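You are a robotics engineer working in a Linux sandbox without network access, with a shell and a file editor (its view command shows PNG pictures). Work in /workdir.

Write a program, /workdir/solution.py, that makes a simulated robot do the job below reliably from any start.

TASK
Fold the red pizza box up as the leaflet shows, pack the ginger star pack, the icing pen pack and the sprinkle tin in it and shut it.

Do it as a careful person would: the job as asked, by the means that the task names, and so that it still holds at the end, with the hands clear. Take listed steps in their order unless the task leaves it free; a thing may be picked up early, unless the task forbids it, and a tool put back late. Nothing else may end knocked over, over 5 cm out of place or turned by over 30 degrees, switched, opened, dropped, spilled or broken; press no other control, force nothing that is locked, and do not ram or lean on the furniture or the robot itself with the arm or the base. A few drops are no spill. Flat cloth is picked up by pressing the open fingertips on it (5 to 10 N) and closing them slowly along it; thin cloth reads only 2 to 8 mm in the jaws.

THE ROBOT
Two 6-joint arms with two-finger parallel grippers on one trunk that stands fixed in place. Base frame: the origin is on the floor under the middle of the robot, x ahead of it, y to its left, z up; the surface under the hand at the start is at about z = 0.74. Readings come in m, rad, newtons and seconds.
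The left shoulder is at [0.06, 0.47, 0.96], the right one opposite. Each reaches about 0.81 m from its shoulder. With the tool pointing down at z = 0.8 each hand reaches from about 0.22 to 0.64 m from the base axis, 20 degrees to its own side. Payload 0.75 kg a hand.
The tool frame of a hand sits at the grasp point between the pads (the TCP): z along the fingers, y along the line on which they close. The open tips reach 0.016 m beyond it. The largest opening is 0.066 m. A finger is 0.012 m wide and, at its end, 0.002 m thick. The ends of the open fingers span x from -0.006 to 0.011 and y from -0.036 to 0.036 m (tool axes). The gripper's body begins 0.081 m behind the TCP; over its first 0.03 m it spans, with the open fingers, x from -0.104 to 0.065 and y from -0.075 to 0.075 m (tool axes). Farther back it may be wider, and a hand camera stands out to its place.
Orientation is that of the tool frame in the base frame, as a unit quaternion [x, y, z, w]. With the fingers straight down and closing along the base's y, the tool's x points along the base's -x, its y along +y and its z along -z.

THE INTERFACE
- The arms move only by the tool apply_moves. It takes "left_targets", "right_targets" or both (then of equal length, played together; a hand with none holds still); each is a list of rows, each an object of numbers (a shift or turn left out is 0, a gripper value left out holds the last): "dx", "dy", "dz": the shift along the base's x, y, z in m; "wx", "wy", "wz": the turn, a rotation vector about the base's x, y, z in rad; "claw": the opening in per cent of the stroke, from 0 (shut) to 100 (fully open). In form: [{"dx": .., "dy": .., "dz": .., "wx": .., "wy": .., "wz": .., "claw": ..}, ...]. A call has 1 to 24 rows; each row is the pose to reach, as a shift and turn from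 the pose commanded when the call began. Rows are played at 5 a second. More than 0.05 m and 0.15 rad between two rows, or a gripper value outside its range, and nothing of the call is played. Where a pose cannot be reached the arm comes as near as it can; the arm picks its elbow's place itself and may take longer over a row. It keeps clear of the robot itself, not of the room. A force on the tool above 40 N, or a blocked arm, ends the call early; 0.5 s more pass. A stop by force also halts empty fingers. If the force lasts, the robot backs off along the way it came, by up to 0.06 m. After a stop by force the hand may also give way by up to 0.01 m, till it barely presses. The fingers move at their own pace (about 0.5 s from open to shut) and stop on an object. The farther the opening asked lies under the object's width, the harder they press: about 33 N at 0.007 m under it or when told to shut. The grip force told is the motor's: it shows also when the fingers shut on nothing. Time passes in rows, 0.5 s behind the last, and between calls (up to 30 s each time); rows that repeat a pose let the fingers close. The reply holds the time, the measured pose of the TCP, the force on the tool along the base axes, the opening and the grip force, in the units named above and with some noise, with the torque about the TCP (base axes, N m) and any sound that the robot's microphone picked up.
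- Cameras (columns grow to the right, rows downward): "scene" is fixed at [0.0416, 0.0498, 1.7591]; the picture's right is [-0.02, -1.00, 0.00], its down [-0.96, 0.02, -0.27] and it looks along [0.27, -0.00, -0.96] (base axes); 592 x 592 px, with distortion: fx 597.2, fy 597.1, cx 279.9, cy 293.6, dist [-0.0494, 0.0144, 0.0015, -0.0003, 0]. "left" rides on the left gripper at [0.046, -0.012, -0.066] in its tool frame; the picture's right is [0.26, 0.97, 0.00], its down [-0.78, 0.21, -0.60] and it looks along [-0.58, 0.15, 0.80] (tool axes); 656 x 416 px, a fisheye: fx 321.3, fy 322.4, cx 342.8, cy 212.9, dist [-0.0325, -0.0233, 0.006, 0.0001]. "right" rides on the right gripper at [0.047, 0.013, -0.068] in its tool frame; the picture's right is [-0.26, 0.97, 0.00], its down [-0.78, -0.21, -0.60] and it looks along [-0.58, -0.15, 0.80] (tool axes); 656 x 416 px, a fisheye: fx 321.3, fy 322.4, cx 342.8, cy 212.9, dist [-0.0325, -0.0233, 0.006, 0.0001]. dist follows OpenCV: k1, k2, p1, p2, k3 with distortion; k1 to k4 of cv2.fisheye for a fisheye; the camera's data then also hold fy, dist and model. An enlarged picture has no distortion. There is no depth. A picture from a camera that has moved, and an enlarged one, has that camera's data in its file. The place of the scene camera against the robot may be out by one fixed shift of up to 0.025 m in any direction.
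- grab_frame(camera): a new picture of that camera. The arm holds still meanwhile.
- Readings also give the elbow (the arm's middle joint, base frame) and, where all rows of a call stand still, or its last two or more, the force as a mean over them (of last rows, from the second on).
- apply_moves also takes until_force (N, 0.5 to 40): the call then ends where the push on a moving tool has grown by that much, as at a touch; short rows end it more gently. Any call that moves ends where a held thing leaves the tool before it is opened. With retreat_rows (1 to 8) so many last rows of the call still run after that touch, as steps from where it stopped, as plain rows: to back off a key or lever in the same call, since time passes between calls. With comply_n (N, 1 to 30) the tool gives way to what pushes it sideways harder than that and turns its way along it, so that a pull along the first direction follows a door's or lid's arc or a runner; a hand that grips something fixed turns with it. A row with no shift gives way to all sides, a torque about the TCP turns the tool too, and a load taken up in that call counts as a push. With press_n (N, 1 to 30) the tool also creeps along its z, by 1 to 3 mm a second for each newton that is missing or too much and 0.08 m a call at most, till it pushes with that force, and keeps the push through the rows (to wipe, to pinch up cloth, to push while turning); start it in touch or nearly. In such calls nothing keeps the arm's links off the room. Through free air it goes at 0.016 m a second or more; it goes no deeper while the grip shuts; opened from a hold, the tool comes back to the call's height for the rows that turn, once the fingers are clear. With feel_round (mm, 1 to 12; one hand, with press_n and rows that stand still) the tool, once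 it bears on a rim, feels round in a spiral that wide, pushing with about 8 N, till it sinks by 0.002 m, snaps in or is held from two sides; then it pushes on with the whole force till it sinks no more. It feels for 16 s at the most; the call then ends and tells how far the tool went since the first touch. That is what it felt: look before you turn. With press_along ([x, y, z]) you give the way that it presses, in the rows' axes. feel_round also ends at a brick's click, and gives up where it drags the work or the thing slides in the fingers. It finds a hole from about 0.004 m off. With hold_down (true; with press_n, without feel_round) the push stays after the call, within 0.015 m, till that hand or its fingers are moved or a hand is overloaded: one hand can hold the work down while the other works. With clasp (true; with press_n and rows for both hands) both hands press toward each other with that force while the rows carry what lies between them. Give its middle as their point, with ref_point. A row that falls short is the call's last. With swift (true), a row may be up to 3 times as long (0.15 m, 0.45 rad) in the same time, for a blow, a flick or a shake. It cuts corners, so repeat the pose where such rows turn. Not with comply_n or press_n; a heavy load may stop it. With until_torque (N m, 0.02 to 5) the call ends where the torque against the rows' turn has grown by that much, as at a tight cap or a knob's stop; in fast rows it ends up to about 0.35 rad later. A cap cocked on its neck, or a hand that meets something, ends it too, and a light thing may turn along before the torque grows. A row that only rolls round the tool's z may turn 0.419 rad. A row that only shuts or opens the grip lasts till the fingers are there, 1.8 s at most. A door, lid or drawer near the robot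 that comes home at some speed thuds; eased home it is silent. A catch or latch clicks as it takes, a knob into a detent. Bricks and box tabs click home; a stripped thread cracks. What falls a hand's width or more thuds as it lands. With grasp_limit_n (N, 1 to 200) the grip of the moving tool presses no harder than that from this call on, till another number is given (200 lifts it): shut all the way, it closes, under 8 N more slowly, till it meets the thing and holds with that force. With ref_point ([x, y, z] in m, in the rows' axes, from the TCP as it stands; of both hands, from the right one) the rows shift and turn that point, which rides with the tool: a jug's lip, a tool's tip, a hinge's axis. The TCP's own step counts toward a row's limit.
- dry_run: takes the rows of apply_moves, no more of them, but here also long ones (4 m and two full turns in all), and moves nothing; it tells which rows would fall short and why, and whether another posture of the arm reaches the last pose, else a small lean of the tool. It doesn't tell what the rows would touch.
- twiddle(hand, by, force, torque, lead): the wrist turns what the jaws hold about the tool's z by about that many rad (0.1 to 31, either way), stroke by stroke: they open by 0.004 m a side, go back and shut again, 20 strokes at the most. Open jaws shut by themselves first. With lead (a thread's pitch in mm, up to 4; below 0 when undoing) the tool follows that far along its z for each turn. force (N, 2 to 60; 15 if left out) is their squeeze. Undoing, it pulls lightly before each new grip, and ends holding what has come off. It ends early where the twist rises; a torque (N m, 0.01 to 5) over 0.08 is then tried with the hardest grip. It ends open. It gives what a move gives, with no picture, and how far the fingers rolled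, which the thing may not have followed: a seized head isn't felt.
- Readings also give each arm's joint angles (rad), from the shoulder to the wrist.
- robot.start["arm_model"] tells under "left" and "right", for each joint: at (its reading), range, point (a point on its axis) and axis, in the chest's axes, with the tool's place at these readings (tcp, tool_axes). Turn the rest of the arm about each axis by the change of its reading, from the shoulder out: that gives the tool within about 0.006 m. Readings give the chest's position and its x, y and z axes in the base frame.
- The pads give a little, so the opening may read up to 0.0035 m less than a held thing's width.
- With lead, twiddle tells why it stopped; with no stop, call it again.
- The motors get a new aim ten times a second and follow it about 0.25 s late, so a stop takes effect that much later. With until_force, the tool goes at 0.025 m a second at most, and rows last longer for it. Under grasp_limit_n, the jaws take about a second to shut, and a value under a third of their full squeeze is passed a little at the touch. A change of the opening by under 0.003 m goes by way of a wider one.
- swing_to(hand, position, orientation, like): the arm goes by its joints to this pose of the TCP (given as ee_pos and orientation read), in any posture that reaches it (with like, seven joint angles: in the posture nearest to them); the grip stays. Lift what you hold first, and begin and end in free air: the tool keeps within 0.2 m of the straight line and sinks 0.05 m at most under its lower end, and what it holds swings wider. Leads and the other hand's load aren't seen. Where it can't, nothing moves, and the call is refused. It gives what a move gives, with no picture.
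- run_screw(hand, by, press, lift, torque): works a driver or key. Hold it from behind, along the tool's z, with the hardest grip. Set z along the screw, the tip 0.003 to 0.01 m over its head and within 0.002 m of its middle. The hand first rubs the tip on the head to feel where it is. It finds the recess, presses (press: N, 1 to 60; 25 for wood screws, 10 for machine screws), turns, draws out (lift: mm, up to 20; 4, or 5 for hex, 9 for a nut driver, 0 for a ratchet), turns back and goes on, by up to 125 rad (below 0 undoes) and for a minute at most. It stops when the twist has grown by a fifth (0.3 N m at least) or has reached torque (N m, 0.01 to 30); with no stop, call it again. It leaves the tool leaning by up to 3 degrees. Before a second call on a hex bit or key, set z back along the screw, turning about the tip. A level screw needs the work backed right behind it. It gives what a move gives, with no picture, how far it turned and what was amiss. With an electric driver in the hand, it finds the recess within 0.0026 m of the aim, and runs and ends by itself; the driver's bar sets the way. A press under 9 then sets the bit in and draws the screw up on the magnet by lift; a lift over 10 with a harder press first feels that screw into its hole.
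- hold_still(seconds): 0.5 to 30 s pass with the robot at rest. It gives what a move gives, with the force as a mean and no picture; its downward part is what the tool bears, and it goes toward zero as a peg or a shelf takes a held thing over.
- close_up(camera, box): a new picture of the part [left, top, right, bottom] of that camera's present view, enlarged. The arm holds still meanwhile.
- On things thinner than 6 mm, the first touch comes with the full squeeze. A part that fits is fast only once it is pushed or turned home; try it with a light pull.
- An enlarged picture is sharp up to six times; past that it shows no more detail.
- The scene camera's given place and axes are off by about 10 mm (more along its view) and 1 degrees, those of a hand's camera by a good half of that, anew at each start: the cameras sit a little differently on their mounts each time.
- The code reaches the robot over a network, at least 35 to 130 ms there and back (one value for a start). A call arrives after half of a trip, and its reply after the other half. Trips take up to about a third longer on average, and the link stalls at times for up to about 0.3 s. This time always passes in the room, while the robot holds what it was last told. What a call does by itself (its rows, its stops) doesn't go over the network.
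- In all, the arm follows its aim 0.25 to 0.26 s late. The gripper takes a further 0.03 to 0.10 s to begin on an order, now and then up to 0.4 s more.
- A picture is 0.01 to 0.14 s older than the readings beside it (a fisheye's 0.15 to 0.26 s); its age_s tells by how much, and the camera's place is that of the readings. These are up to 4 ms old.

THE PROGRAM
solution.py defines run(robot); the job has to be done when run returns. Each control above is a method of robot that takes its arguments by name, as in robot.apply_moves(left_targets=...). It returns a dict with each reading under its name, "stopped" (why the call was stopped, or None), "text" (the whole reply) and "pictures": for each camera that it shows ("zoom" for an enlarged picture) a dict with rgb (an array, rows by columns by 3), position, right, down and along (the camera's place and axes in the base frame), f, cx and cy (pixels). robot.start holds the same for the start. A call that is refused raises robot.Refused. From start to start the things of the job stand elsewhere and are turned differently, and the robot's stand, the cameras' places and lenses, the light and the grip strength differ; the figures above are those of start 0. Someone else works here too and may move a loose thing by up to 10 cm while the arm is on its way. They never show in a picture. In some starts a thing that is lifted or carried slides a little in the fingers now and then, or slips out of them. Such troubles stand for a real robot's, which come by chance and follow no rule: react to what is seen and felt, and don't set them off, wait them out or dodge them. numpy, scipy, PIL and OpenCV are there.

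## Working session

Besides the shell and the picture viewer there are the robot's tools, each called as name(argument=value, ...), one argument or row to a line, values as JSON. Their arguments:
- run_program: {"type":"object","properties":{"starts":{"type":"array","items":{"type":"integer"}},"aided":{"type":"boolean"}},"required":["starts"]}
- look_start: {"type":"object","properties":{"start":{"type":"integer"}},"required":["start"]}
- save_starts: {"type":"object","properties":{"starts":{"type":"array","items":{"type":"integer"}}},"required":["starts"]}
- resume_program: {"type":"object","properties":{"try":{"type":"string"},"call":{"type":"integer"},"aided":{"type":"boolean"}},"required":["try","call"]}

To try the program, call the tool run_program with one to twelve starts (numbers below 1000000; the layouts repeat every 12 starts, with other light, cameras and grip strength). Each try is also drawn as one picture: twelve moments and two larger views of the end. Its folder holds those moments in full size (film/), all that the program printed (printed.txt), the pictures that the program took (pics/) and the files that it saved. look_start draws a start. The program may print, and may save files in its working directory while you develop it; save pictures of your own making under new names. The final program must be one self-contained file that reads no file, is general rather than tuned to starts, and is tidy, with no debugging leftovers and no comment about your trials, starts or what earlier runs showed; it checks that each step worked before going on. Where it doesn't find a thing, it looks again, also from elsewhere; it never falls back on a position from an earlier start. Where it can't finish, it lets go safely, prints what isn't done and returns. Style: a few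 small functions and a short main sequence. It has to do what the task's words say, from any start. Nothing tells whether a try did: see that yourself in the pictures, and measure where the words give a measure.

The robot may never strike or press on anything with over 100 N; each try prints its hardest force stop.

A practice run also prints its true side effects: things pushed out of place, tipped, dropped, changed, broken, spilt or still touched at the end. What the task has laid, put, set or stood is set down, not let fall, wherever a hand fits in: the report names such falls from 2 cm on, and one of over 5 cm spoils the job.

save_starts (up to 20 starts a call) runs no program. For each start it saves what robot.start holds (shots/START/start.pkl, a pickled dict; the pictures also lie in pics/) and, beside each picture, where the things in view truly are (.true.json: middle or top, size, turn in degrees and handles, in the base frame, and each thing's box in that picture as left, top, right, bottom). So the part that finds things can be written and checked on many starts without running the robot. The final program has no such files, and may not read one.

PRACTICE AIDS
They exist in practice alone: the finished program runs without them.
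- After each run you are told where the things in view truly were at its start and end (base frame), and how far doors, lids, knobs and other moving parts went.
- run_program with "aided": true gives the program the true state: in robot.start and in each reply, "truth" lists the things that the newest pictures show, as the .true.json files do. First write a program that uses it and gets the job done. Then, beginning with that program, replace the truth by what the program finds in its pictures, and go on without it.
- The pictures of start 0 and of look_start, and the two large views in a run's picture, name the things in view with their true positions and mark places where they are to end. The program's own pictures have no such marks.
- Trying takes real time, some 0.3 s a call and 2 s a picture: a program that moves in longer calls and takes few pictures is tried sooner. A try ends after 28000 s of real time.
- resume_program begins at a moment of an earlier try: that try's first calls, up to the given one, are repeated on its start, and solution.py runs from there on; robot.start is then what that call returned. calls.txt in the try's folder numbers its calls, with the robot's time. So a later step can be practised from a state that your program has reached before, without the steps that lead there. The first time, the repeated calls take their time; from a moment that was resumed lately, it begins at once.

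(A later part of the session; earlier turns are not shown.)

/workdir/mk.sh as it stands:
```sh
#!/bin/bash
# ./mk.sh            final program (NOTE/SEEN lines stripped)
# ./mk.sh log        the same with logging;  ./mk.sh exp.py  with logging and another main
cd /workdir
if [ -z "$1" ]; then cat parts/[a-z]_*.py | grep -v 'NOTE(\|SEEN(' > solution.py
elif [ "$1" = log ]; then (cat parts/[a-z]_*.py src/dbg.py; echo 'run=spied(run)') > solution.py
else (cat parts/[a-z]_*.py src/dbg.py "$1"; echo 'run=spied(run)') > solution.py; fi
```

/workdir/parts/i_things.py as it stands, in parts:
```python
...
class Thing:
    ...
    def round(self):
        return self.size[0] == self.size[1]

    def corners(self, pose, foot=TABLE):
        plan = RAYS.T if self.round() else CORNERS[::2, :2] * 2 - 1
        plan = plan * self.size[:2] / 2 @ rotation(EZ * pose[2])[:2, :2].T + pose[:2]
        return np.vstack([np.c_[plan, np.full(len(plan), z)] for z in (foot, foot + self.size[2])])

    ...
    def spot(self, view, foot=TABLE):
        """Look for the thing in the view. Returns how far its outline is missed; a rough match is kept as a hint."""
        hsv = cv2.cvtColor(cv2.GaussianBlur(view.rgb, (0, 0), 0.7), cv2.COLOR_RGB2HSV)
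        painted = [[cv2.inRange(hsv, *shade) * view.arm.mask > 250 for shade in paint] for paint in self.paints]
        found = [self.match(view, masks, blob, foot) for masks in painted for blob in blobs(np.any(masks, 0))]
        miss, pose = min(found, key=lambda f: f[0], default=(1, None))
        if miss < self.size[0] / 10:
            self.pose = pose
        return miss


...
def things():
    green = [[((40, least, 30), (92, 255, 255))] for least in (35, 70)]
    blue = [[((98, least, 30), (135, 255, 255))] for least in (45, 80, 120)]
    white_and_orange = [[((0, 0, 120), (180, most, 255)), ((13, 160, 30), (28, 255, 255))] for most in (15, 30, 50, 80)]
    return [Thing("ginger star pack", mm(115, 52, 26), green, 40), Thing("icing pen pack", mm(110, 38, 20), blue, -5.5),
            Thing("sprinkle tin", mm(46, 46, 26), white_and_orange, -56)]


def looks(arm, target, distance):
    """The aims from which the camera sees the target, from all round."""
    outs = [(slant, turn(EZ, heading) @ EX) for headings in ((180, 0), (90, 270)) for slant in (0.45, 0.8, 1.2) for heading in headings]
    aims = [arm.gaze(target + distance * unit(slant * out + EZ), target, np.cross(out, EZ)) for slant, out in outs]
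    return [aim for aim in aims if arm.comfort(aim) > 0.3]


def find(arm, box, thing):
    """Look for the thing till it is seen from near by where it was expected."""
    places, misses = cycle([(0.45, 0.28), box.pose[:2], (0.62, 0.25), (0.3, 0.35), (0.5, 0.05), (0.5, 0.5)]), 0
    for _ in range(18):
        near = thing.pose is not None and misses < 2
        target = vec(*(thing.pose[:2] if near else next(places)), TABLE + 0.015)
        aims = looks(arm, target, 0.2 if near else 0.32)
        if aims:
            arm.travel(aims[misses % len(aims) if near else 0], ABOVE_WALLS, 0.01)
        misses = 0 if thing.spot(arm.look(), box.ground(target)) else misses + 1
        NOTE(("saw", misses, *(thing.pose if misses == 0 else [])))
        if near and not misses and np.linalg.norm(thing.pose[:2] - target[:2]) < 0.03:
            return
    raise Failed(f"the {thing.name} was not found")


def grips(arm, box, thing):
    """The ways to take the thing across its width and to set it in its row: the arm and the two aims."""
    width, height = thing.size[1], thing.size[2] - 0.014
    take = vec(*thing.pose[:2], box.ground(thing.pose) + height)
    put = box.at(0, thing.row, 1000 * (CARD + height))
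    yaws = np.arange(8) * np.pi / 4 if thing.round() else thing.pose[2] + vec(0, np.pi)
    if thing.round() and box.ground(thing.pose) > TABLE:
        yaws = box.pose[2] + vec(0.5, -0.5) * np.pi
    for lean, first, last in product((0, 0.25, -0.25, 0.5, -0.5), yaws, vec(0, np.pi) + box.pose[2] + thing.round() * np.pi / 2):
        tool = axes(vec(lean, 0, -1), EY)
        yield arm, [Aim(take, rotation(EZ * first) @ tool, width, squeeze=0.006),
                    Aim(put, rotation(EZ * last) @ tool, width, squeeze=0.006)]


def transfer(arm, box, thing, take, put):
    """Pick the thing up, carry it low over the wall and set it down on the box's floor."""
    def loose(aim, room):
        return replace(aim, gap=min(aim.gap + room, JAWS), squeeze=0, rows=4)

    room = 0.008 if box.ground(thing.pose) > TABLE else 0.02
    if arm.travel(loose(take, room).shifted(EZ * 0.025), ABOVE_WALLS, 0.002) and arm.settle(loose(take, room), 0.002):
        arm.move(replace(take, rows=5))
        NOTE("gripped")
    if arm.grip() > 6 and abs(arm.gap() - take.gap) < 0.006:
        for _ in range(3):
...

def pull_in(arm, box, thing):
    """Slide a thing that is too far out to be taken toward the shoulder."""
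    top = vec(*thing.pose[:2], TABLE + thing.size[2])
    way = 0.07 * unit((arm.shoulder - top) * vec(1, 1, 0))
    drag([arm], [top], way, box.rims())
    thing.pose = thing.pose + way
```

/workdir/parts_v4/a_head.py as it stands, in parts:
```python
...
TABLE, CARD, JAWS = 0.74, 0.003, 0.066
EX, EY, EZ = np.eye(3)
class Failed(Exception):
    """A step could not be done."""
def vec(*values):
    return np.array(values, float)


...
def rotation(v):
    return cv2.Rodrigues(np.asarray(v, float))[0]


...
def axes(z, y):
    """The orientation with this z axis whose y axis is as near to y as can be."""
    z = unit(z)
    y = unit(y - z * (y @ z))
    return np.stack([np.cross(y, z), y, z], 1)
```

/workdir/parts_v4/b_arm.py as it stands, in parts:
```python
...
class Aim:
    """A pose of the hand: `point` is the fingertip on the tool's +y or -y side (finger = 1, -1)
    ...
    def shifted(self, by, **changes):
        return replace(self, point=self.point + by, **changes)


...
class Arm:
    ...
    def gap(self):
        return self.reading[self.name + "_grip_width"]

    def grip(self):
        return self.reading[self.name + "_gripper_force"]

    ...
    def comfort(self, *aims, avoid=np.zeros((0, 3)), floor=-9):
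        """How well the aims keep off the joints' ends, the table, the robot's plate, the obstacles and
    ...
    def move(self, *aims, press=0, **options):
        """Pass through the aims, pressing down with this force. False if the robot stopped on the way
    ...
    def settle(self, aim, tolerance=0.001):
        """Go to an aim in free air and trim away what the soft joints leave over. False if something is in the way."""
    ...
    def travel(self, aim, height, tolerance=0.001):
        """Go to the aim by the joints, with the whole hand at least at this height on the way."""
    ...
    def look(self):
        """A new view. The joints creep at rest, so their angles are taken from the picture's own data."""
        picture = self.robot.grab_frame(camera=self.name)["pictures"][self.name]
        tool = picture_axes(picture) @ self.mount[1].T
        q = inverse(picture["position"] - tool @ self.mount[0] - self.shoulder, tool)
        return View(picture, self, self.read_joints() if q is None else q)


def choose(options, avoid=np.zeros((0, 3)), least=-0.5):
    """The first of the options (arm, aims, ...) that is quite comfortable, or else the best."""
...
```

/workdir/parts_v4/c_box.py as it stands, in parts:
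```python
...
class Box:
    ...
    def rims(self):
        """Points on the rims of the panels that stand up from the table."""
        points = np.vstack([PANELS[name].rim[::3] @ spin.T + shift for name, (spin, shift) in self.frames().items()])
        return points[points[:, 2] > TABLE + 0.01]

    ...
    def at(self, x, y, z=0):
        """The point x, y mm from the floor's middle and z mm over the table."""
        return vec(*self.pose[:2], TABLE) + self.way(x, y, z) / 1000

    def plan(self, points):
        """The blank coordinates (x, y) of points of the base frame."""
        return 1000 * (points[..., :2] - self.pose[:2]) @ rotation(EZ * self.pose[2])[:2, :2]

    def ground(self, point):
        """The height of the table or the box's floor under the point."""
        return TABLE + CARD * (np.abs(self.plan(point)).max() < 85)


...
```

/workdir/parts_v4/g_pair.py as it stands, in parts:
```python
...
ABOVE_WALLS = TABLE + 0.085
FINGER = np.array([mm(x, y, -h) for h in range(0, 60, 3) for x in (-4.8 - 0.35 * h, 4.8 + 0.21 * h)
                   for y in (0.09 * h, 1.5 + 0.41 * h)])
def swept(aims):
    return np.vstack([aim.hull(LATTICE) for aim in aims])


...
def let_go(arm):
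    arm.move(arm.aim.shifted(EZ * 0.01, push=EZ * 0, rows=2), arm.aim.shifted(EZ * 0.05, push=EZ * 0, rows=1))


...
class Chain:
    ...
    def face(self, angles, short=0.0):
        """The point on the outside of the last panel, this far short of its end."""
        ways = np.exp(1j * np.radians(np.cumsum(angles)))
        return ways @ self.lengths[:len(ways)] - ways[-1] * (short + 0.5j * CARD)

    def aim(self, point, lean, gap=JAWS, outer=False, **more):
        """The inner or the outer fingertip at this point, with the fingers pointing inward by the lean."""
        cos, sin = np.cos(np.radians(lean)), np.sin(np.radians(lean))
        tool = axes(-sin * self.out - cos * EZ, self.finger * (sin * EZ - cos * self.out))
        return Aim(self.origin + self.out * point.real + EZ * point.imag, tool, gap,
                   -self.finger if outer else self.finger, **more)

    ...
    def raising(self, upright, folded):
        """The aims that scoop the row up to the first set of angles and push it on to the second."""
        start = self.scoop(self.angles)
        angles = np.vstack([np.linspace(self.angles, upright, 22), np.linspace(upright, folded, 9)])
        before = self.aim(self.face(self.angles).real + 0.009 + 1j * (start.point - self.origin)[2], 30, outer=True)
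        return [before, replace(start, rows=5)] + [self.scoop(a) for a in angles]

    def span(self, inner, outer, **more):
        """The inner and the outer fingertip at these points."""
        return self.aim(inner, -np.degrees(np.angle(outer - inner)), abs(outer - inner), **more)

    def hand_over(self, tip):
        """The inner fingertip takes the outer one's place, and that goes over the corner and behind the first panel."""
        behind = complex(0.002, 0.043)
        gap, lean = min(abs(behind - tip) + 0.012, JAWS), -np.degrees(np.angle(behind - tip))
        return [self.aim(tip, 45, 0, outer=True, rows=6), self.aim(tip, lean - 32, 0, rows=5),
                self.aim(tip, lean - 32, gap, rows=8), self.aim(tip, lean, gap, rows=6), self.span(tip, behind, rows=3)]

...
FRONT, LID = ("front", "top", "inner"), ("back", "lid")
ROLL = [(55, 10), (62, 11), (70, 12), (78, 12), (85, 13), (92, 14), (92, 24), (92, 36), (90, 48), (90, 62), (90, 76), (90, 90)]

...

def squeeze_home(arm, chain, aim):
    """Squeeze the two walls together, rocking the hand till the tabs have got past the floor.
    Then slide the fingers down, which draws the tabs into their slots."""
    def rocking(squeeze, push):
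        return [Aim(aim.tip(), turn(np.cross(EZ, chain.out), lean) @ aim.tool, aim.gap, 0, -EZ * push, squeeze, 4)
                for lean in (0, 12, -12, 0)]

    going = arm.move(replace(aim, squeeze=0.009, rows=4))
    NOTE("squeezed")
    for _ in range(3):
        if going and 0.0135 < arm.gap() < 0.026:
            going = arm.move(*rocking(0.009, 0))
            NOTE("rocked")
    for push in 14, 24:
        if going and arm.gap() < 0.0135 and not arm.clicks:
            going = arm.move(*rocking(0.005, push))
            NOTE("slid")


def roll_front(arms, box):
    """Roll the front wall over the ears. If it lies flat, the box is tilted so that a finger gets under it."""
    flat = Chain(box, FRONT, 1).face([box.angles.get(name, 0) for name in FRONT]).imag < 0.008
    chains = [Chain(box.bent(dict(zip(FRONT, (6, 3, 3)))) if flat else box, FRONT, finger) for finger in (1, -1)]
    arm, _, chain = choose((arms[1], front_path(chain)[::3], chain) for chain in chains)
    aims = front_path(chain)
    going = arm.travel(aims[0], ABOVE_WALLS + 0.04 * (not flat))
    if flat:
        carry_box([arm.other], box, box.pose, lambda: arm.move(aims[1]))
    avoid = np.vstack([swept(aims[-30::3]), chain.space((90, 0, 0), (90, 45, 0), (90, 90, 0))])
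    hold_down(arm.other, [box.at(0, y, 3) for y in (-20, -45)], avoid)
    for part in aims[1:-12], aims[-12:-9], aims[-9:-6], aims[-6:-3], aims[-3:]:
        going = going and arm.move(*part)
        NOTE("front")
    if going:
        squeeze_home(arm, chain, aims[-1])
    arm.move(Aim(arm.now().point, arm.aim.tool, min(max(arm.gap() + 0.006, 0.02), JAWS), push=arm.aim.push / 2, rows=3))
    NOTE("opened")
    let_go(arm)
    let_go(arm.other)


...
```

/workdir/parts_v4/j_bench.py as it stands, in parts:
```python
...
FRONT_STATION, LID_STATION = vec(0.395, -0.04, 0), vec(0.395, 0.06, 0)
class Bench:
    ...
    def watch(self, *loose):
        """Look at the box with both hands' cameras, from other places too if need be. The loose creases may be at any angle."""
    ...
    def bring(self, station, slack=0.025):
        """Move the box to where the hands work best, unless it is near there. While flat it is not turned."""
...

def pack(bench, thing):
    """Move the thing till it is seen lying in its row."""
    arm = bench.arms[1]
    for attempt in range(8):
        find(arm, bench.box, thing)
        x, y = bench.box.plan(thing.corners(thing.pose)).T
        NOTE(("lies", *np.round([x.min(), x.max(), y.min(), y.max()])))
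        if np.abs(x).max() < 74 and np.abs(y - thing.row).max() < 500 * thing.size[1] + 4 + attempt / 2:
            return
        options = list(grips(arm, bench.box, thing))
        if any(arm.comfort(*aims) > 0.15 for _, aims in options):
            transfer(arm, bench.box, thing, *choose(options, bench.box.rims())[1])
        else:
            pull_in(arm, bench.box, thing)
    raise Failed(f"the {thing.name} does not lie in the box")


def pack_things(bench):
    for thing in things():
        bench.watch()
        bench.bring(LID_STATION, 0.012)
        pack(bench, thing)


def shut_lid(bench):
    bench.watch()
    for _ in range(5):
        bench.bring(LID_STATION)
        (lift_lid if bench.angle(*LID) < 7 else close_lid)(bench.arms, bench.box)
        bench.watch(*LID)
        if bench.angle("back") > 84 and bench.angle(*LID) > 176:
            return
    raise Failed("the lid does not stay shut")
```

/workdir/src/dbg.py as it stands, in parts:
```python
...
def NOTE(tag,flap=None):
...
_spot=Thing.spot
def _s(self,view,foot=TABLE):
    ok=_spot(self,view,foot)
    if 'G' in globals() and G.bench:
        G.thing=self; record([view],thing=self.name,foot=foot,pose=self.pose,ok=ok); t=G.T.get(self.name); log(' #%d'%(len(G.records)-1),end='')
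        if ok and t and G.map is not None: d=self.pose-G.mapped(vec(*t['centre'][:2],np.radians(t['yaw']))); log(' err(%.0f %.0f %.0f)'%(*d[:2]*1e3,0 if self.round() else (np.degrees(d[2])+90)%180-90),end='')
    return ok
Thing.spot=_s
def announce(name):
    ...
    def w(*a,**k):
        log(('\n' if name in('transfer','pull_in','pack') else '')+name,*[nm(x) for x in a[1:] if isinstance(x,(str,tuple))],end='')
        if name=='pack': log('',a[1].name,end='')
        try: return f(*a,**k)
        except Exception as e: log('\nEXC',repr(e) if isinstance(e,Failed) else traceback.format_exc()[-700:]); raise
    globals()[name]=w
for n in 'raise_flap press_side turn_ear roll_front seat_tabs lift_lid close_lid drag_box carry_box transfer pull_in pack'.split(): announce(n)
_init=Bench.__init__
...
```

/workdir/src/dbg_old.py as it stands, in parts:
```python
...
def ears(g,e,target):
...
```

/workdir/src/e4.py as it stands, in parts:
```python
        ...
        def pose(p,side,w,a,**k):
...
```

```bash
cd /workdir; python3 - <<'E'
s=open('parts/i_things.py').read()
a=s.index('def find(arm')
s=s[:a]+'''def find(arm, box, thing):
    """Look for the thing till it is seen well from near by, where it was expected."""
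    places, fails = [(0.45, 0.28), box.pose[:2], (0.62, 0.25), (0.3, 0.35), (0.5, 0.05), (0.5, 0.5), (0.3, 0.15)], 0
    far = cycle(product((0, 5, 10), places))
    for _ in range(30):
        near = thing.pose is not None and fails < 4
        choice, place = (fails, thing.pose[:2]) if near else next(far)
        target = vec(*place, TABLE + 0.015)
        aims = looks(arm, target, 0.2 if near else 0.32)
        if aims:
            arm.travel(aims[choice % len(aims)], ABOVE_WALLS, 0.01)
        miss = thing.spot(arm.look(), box.ground(target))
        NOTE(("saw", 1000 * miss))
        if near and miss < 0.003 and np.linalg.norm(thing.pose[:2] - place) < 0.03:
            return
        fails = fails + 1 if near or miss > thing.size[0] / 10 else 0
    raise Failed(f"the {thing.name} was not found")


def grips(arm, box, thing):
    """The ways to take the thing across its width, carry it level and set it down in the box: the arm and its aims.
    A pack is set down behind its row, where the fingers have room."""
    width, height = thing.size[1], thing.size[2] - 0.014
    take = vec(*thing.pose[:2], box.ground(thing.pose) + height)
    put = box.at(0, thing.row - (0 if thing.round() else 20), 1000 * (CARD + height))
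    way = [take] + [vec(*point[:2], ABOVE_WALLS + 0.005) for point in np.linspace(take, put, 7)] + [put]
    lasts = box.pose[2] + np.pi * (vec(0, 1) - thing.round() / 2)
    firsts = thing.pose[2] + vec(0, np.pi)
    if thing.round():
        firsts = lasts if box.ground(thing.pose) > TABLE else np.arange(8) * np.pi / 4
    for lean, first, last in product((0, 0.25, -0.25, 0.5, -0.5), firsts, lasts):
        yaws = first + ((last - first + np.pi) % (2 * np.pi) - np.pi) * np.clip(np.arange(-1, 8) / 6, 0, 1)
        yield arm, [Aim(point, rotation(EZ * yaw) @ axes(vec(lean, 0, -1), EY), width, squeeze=0.006)
                    for point, yaw in zip(way, yaws)]


def transfer(arm, box, thing, aims):
    """Pick the thing up, carry it over the wall and set it down on the box's floor."""
    def loose(aim, room):
        return replace(aim, gap=min(aim.gap + room, JAWS), squeeze=0, push=EZ * 0, rows=4)

    def holds():
        return arm.grip() > 6 and abs(arm.gap() - take.gap) < 0.006

    take, *way, put = aims
    ready = loose(take, 0.008 if box.ground(thing.pose) > TABLE else 0.02)
    if arm.travel(ready.shifted(EZ * 0.025), ABOVE_WALLS, 0.002) and arm.settle(ready, 0.002):
        arm.move(replace(take, rows=5))
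        NOTE("gripped")
    if holds() and arm.move(*way) and holds() and arm.settle(way[-1], 0.002) and arm.settle(put.shifted(EZ * 0.035)):
        NOTE("carried")
        arm.move(put.shifted(EZ * 0.004, rows=6), replace(put, push=-EZ * 4, rows=4))
        thing.pose = vec(*put.point[:2], box.pose[2])
        NOTE("set")
    elif holds() and arm.aim.point[2] > take.point[2] + 0.01:
        back = [replace(arm.aim, point=vec(*arm.aim.point[:2], way[0].point[2])), way[0], replace(take, rows=8)]
        arm.move(*(replace(aim, gap=take.gap, squeeze=take.squeeze) for aim in back))
        NOTE("back")
    arm.move(loose(replace(arm.aim, gap=take.gap), 0.005))
    let_go(arm)


def nudge(arm, box, thing):
    """Push a pack forward into its row with the edges of both fingers."""
    x, y = box.plan(thing.corners(thing.pose)).T

    def stroke_with(tool):
        flesh = FINGER @ tool.T
        lead = 1000 * np.max(flesh[flesh[:, 2] < 0.012] @ box.way(0, 1))
        return [Aim(box.at(np.clip(x.mean(), -10, 10), edge - lead, 1000 * (CARD + thing.size[2]) - 12), tool, 0.05, rows=rows)
                for edge, rows in ((y.min() - 5, 1), (thing.row - 500 * thing.size[1], 12))]

    tools = [axes(box.way(0, -lean, -1), box.way(s, 0)) for lean in (0, 0.2) for s in (1, -1)]
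    start, end = choose((arm, stroke_with(tool)) for tool in tools)[1]
    if arm.travel(start.shifted(EZ * 0.02), ABOVE_WALLS, 0.002) and arm.move(replace(start, rows=4), end):
        arm.settle(replace(end, rows=1), 0.002)
        thing.pose = vec(*box.at(x.mean(), thing.row)[:2], box.pose[2])
        NOTE("set")
    arm.move(arm.aim.shifted(box.way(0, -0.012), rows=2))
    let_go(arm)


'''+s[s.index('def pull_in'):]
open('parts/i_things.py','w').write(s)

s=open('parts/j_bench.py').read()
a=s.index('def pack(bench'); b=s.index('def shut_lid')
s=s[:a]+'''def pack(bench, thing):
    """Move the thing till it is seen lying in its row."""
    arm = bench.arms[1]
    for attempt in range(10):
        bench.watch()
        bench.bring(LID_STATION, 0.015)
        box = bench.box
        find(arm, box, thing)
        x, y = box.plan(thing.corners(thing.pose)).T
        NOTE(("lies", *np.round([x.min(), x.max(), y.min(), y.max()])))
        behind, ahead = vec(thing.row - y.min(), y.max() - thing.row) - 500 * thing.size[1]
        if np.abs(x).max() < 74 and max(behind, ahead) < 5 + attempt / 3:
            return
        options = list(grips(arm, box, thing))
        if np.abs(x).max() < 74 and ahead < 5 and y.min() > -52 and not thing.round():
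            nudge(arm, box, thing)
        elif any(arm.comfort(aims[0], aims[1]) > 0.15 for _, aims in options):
            transfer(arm, box, thing, choose(options, box.rims())[1])
        else:
            pull_in(arm, box, thing)
    raise Failed(f"the {thing.name} does not lie in the box")


def pack_things(bench):
    for thing in things():
        pack(bench, thing)


'''+s[b:]
s=s.replace('''def shut_lid(bench):
    bench.watch()
''','''def shut_lid(bench):
''')
open('parts/j_bench.py','w').write(s)

s=open('parts/g_pair.py').read()
a=s.index('ROLL = ['); b=s.index('def squeeze_home')
s=s[:a]+'''# Stages of the roll: the top's and the inner wall's angle, the fingertip's mm from the wall's end, its force.
CREASE = [(55, 10, 20, 7), (62, 11, 25, 9), (70, 12, 31, 14), (78, 12, 35, 18), (86, 13, 35, 21), *[(94, 13, 35, 22)] * 7,
          (70, 5, 35, 8), (42, 0, 35, 0), (42, 0, 20, 0)]
ROLL = [(55, 8, 20, 7), (70, 11, 20, 8), (82, 13, 20, 8), (92, 14, 20, 8), (92, 24, 19, 7), (92, 36, 19, 6),
        (90, 48, 18, 6), (90, 62, 17, 4), (90, 76, 17, 3), (90, 90, 17, 1)]


def rolling(chain, stages):
    """The aims that fold the top and the inner wall down, with the outer finger behind the front wall."""
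    aims = []
    for top, inner, short, force in stages:
        tip, push = chain.face([91, top, inner], short / 1000), -EZ * force - chain.out * (2 if force else 7)
        aims.append(chain.span(tip, complex(0.001, min(0.043, tip.imag)), squeeze=0.002, rows=3, push=push))
    return aims


def front_path(chain):
    """The aims that raise the front wall, get the outer finger behind it and roll the inner wall over the ears.
    The narrow top is creased first, by a push close to it."""
    if chain.angles[1:].sum() > 70:
        angles = np.linspace(chain.angles[0] - 18, 91, 6)
        return [chain.aim(chain.face([angle], 0.01), 45, outer=True, rows=3) for angle in angles] + rolling(chain, ROLL)
    hooked = np.maximum([91, 48, 10], chain.angles)
    aims = chain.raising(np.maximum([91, 7, 6], chain.angles), hooked) + chain.hand_over(chain.face(hooked, 0.02))
    return aims[:-14] + [replace(aim, push=-chain.out * 3 - EZ * 4) for aim in aims[-14:]] + rolling(chain, CREASE + ROLL)


'''+s[b:]
s=s.replace("swept(aims[-30::3])","swept(aims[-43::3])")
s=s.replace("for part in aims[1:-12], aims[-12:-9], aims[-9:-6], aims[-6:-3], aims[-3:]:","for part in (aims[1:-25], aims[-25:-21], aims[-21:-13], aims[-13:-10], aims[-10:-6], aims[-6:-3], aims[-3:]) if len(aims) > 30 else (aims[1:-6], aims[-6:]):")
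open('parts/g_pair.py','w').write(s)
s=open('src/dbg.py').read()
s=s.replace("ok=_spot(self,view,foot)","miss=_spot(self,view,foot); ok=miss<.003").replace("    return ok\nThing.spot","    return miss\nThing.spot")
s=s.replace("in('transfer','pull_in','pack')","in('transfer','pull_in','pack','nudge')").replace("transfer pull_in pack'","transfer nudge pull_in pack'")
open('src/dbg.py','w').write(s)
E
./mk.sh log; cat tmp/dry.py; python3 tmp/dry.py 1 2>&1 | tail -30 | cut -c1-200
```

```text
# offline smoke test: python3 tmp/dry.py [layout]  (ideal arm; fake box folds by script); needs ./mk.sh log
import pickle,numpy as np,os,sys,json,glob
os.chdir('/workdir/tmp')
exec(open('/workdir/solution.py').read().replace("open('log.txt','w')","sys.stdout"))
N=int(sys.argv[1]); TT={}
for f in glob.glob(f'/workdir/shots/{N}/pics/*.true.json'):
    j=json.load(open(f)); TT.update({t['name']:t for t in (j['things'] if isinstance(j,dict) else j)})
class Fake:
    Refused=type("Refused",(Exception,),{})
    def __init__(s,n):
        s.start=pickle.load(open(f'/workdir/shots/{n}/start.pkl','rb')); s.start['truth']=[]; s.r=dict(s.start,stopped=None,text=''); s.n=0
    def apply_moves(s,left_targets=None,right_targets=None,**k):
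        s.n+=1
        for nm_,rows in(('left',left_targets),('right',right_targets)):
            if not rows: continue
            assert len(rows)<=24; prev=np.zeros(6)
            for r in rows:
                v=np.array([r[k] for k in('dx','dy','dz','wx','wy','wz')]); assert np.linalg.norm((v-prev)[:3])<.05,(v,prev); assert np.linalg.norm(rotvec(rotation(v[3:])@rotation(prev[3:]).T))<.15; prev=v
            a=G.bench.arms[nm_=='left']; tcp,tool=forward(a.q)[:2]
            s.r=dict(s.r); s.r[nm_+'_ee_pos']=tcp+a.shoulder; s.r[nm_+'_orientation']=Rotation.from_matrix(tool).as_quat(); s.r[nm_+'_grip_width']=a.aim.gap; s.r[nm_+'_gripper_force']=a.aim.squeeze*3400; s.r['time_s']+=len(rows)*.2+.5
            d=a.other.aim.distance(a.aim.hull(LATTICE))
            if d<.015: print(' <NEAR %.0f>'%(d*1e3),end='')
        return s.r
    def grab_frame(s,camera): return dict(pictures=s.start['pictures'],truth=[])
    def hold_still(s,seconds): return s.r
t=TT['red pizza box']; A={}
def survey(arm): arm.mask=np.ones((416,656),np.float32); return Box(vec(*t['centre'][:2],(np.radians(t['yaw']+180)+np.pi)%(2*np.pi)-np.pi)),[]
def fit_arm(*a): return 0
def record(*a,**k): G.records.append(0)
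search_box=lambda views,box,loose: box.bent({**{k:0 for k in loose},**A})
fit_box=lambda views,box:(box,.9)
def after(name,fx):
    f=globals()[name]
    def w(*a,**k): r=f(*a,**k); fx(*a); return r
    globals()[name]=w
after('raise_flap',lambda a,b,n:A.update({n:min(A.get(n,0)+(20 if A.get(n,0)<30 else 45),83)})); after('press_side',lambda a,b,n:A.update({n:88})); after('turn_ear',lambda a,b,n:A.update({n:88}))
S=[(40,20,6),(52,56,35),(90,80,99)]; after('roll_front',lambda *a:A.update(zip(FRONT,S.pop(0)))); after('seat_tabs',lambda a,b:setattr(a[0],'clicks',2))
L=[(60,30),(85,55),(90,90)]; after('lift_lid',lambda *a:A.update(back=14,lid=4)); after('close_lid',lambda *a:A.update(zip(LID,L.pop(0))))
def spot(self,view,foot=0):
    G.thing=self
    if self.pose is None: self.pose=vec(*TT[self.name]['centre'][:2],np.radians(TT[self.name]['yaw']))
    return True
Thing.spot=spot
rb=Fake(N); run(rb); print(rb.n,'calls',rb.r['time_s'])
     slid  | l [ 0 83 22] e[0 0 0] w10 G17 F[ 0  0 -1] <NEAR 12>
     slid  | l [ 0 83 22] e[0 0 0] w10 G17 F[ 0  0 -1] <NEAR 12>
     opened  | l [ 0 83 22] e[0 0 0] w20 G0 F[ 0  0 -1] <NEAR 12> => #17 t845 q0.90 395 -40 0 front=52 top=56 inner=35
roll_front [c 0.5]
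     front  | l [ 0 69 46] e[0 0 0] w38 G7 F[ 0  0 -1] <NEAR 12>
     front  | l [ 0 83 22] e[0 0 0] w10 G7 F[ 0  0 -1] <NEAR 12>
     squeezed  | l [ 0 83 22] e[0 0 0] w10 G31 F[ 0  0 -1] <NEAR 12>
     slid  | l [ 0 83 22] e[0 0 0] w10 G17 F[ 0  0 -1] <NEAR 12>
     slid  | l [ 0 83 22] e[0 0 0] w10 G17 F[ 0  0 -1] <NEAR 12>
     opened  | l [ 0 83 22] e[0 0 0] w20 G0 F[ 0  0 -1] <NEAR 12> => #18 t894 q0.90 395 -40 0 front=90 top=80 inner=99
seat_tabs
     pressed  | l [ 0 82 56] e[0 0 0] w50 G0 F[ 0  0 -1] => #19 t924 q0.90 395 -40 0 front=90 top=80 inner=99
carry_box => #20 t948 q0.90 395 60 0 
raise_flap wing+ c0 w55 G19, l0 w52 G21, => #21 t982 q0.90 395 60 0 wing+=20
raise_flap wing+ c0 w52 G15, l0 w46 G19, => #22 t1015 q0.90 395 60 0 wing+=40
raise_flap wing+ o0 w16 G0, d0 w16 G0, => #23 t1057 q0.90 395 60 0 wing+=83
raise_flap wing- c0 w55 G19, l0 w52 G21, => #24 t1083 q0.90 395 60 0 wing-=20
raise_flap wing- c0 w52 G15, l0 w46 G19, => #25 t1109 q0.90 395 60 0 wing-=40
raise_flap wing- o0 w16 G0, d0 w16 G0, => #26 t1144 q0.90 395 60 0 wing-=83
raise_flap flap c0 w55 G19, l0 w53 G21, => #27 t1172 q0.90 395 60 0 flap=20
raise_flap flap c0 w52 G15, l0 w46 G19, => #28 t1199 q0.90 395 60 0 flap=40
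raise_flap flap o0 w16 G0, => #29 t1226 q0.90 395 60 0 flap=83

pack ginger star pack => #30 t1226 q0.90 395 60 0 
 [saw 1000] [saw 1000] [saw 1000] [saw 1000] [saw 1000] [saw 1000] [saw 1000] [saw 1000] [saw 1000] [saw 1000] [saw 1000] [saw 1000] [saw 1000] [saw 1000] [saw 1000] [saw 1000] [saw 1000] [saw 1000] [
EXC Failed('the ginger star pack was not found')
Stopped, because the ginger star pack was not found. Not done: packing, shutting the lid.

END t1429 real28    
571 calls 1428.8999999999994
```

```bash
cd /workdir; sed -i 's/^    return True$/    return 0.001/' tmp/dry.py; sed -i "s/^def spot(self,view,foot=0):/_tr=transfer\ndef transfer(arm,box,thing,aims): _tr(arm,box,thing,aims)\ndef spot(self,view,foot=0):/" tmp/dry.py; for l in 1 7 9; do (python3 tmp/dry.py $l > tmp/dry$l.txt 2>&1 &) ; done; sleep 45; sed -n '/^pack ginger/,$p' tmp/dry1.txt | cut -c1-200 | head -50; grep -c . tmp/dry7.txt tmp/dry9.txt; tail -n 3 tmp/dry7.txt tmp/dry9.txt | cut -c1-200; grep -o 'lies[^]]*\] *\(\[c[^]]*\]\)\?' tmp/dry7.txt tmp/dry9.txt
```

```text
pack ginger star pack => #30 t1226 q0.90 395 60 0 
 [saw 1] [saw 1] [lies 174 262 234 360]
transfer
     gripped  | l [218 297  12] e[0 0 0] w52 G20 F[ 0  0 -1]  
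     carried  | l [ 0 20 50] e[0 0 0] w52 G20 F[ 0  0 -1]  
     set  | l [ 0 20 15] e[0 0 0] w52 G20 F[ 0  0 -1]   => #31 t1264 q0.90 395 60 0 
 [saw 1] [lies -57 57 -6 46]
nudge
     set  | l [ 0  7 17] e[0 0 0] w50 G0 F[ 0  0 -1]   => #32 t1293 q0.90 395 60 0 
 [saw 1] [lies -57 57 14 66]
pack icing pen pack => #33 t1305 q0.90 395 60 0 
 [saw 1] [saw 1] [lies 68 124 242 356]
transfer
     gripped  | l [ 96 299   6] e[0 0 0] w38 G20 F[ 0  0 -1]  
     carried  | l [  0 -26  44] e[0 0 0] w38 G20 F[ 0  0 -1]  
     set  | l [  0 -25   9] e[0 0 0] w38 G20 F[ 0  0 -1]   => #34 t1352 q0.90 395 60 0 
 [saw 1] [lies -55 55 -44 -6]
nudge
     set  | l [  0 -34  11] e[0 0 0] w50 G0 F[ 0  0 -1]   => #35 t1397 q0.90 395 60 0 
 [saw 1] [lies -55 55 -24 13]
pack sprinkle tin => #36 t1411 q0.90 395 60 0 
 [saw 1] [saw 1] [lies -104 -58 171 217]
transfer
     gripped  | l [-81 194  12] e[0 0 0] w46 G20 F[ 0  0 -1]  
     carried  | l [  0 -56  50] e[0 0 0] w46 G20 F[ 0  0 -1]  
     set  | l [  0 -56  15] e[0 0 0] w46 G20 F[ 0  0 -1]  
tmp/dry7.txt:90
tmp/dry9.txt:93
==> tmp/dry7.txt <==
     set  | l [  0 -25   9] e[0 0 0] w38 G20 F[0 0 0]   => #36 t1486 q0.90 395 60 0 
 [saw 1] [lies -55 55 -44 -6]
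nudge
==> tmp/dry9.txt <==
     gripped  | l [-62 203  12] e[0 0 0] w46 G20 F[ 0 -1  0]  
     carried  | l [  0 -56  50] e[0 0 0] w46 G20 F[ 0 -1  0]  
     set  | l [  0 -56  15] e[0 0 0] w46 G20 F[ 0 -1  0]  
tmp/dry7.txt:lies 258 338 128 252]
tmp/dry7.txt:lies 192 272 151 275]
tmp/dry7.txt:lies 126 206 174 298]
tmp/dry7.txt:lies -57 57 -6 46]
tmp/dry7.txt:lies -57 57 14 66]
tmp/dry7.txt:lies 98 194 158 268]
tmp/dry7.txt:lies -55 55 -44 -6]
tmp/dry9.txt:lies 136 258 211 279]
tmp/dry9.txt:lies -57 57 -6 46]
tmp/dry9.txt:lies -57 57 14 66]
tmp/dry9.txt:lies 1 83 180 296]
tmp/dry9.txt:lies -55 55 -44 -6]
tmp/dry9.txt:lies -55 55 -24 13]
tmp/dry9.txt:lies -85 -39 180 226]
```

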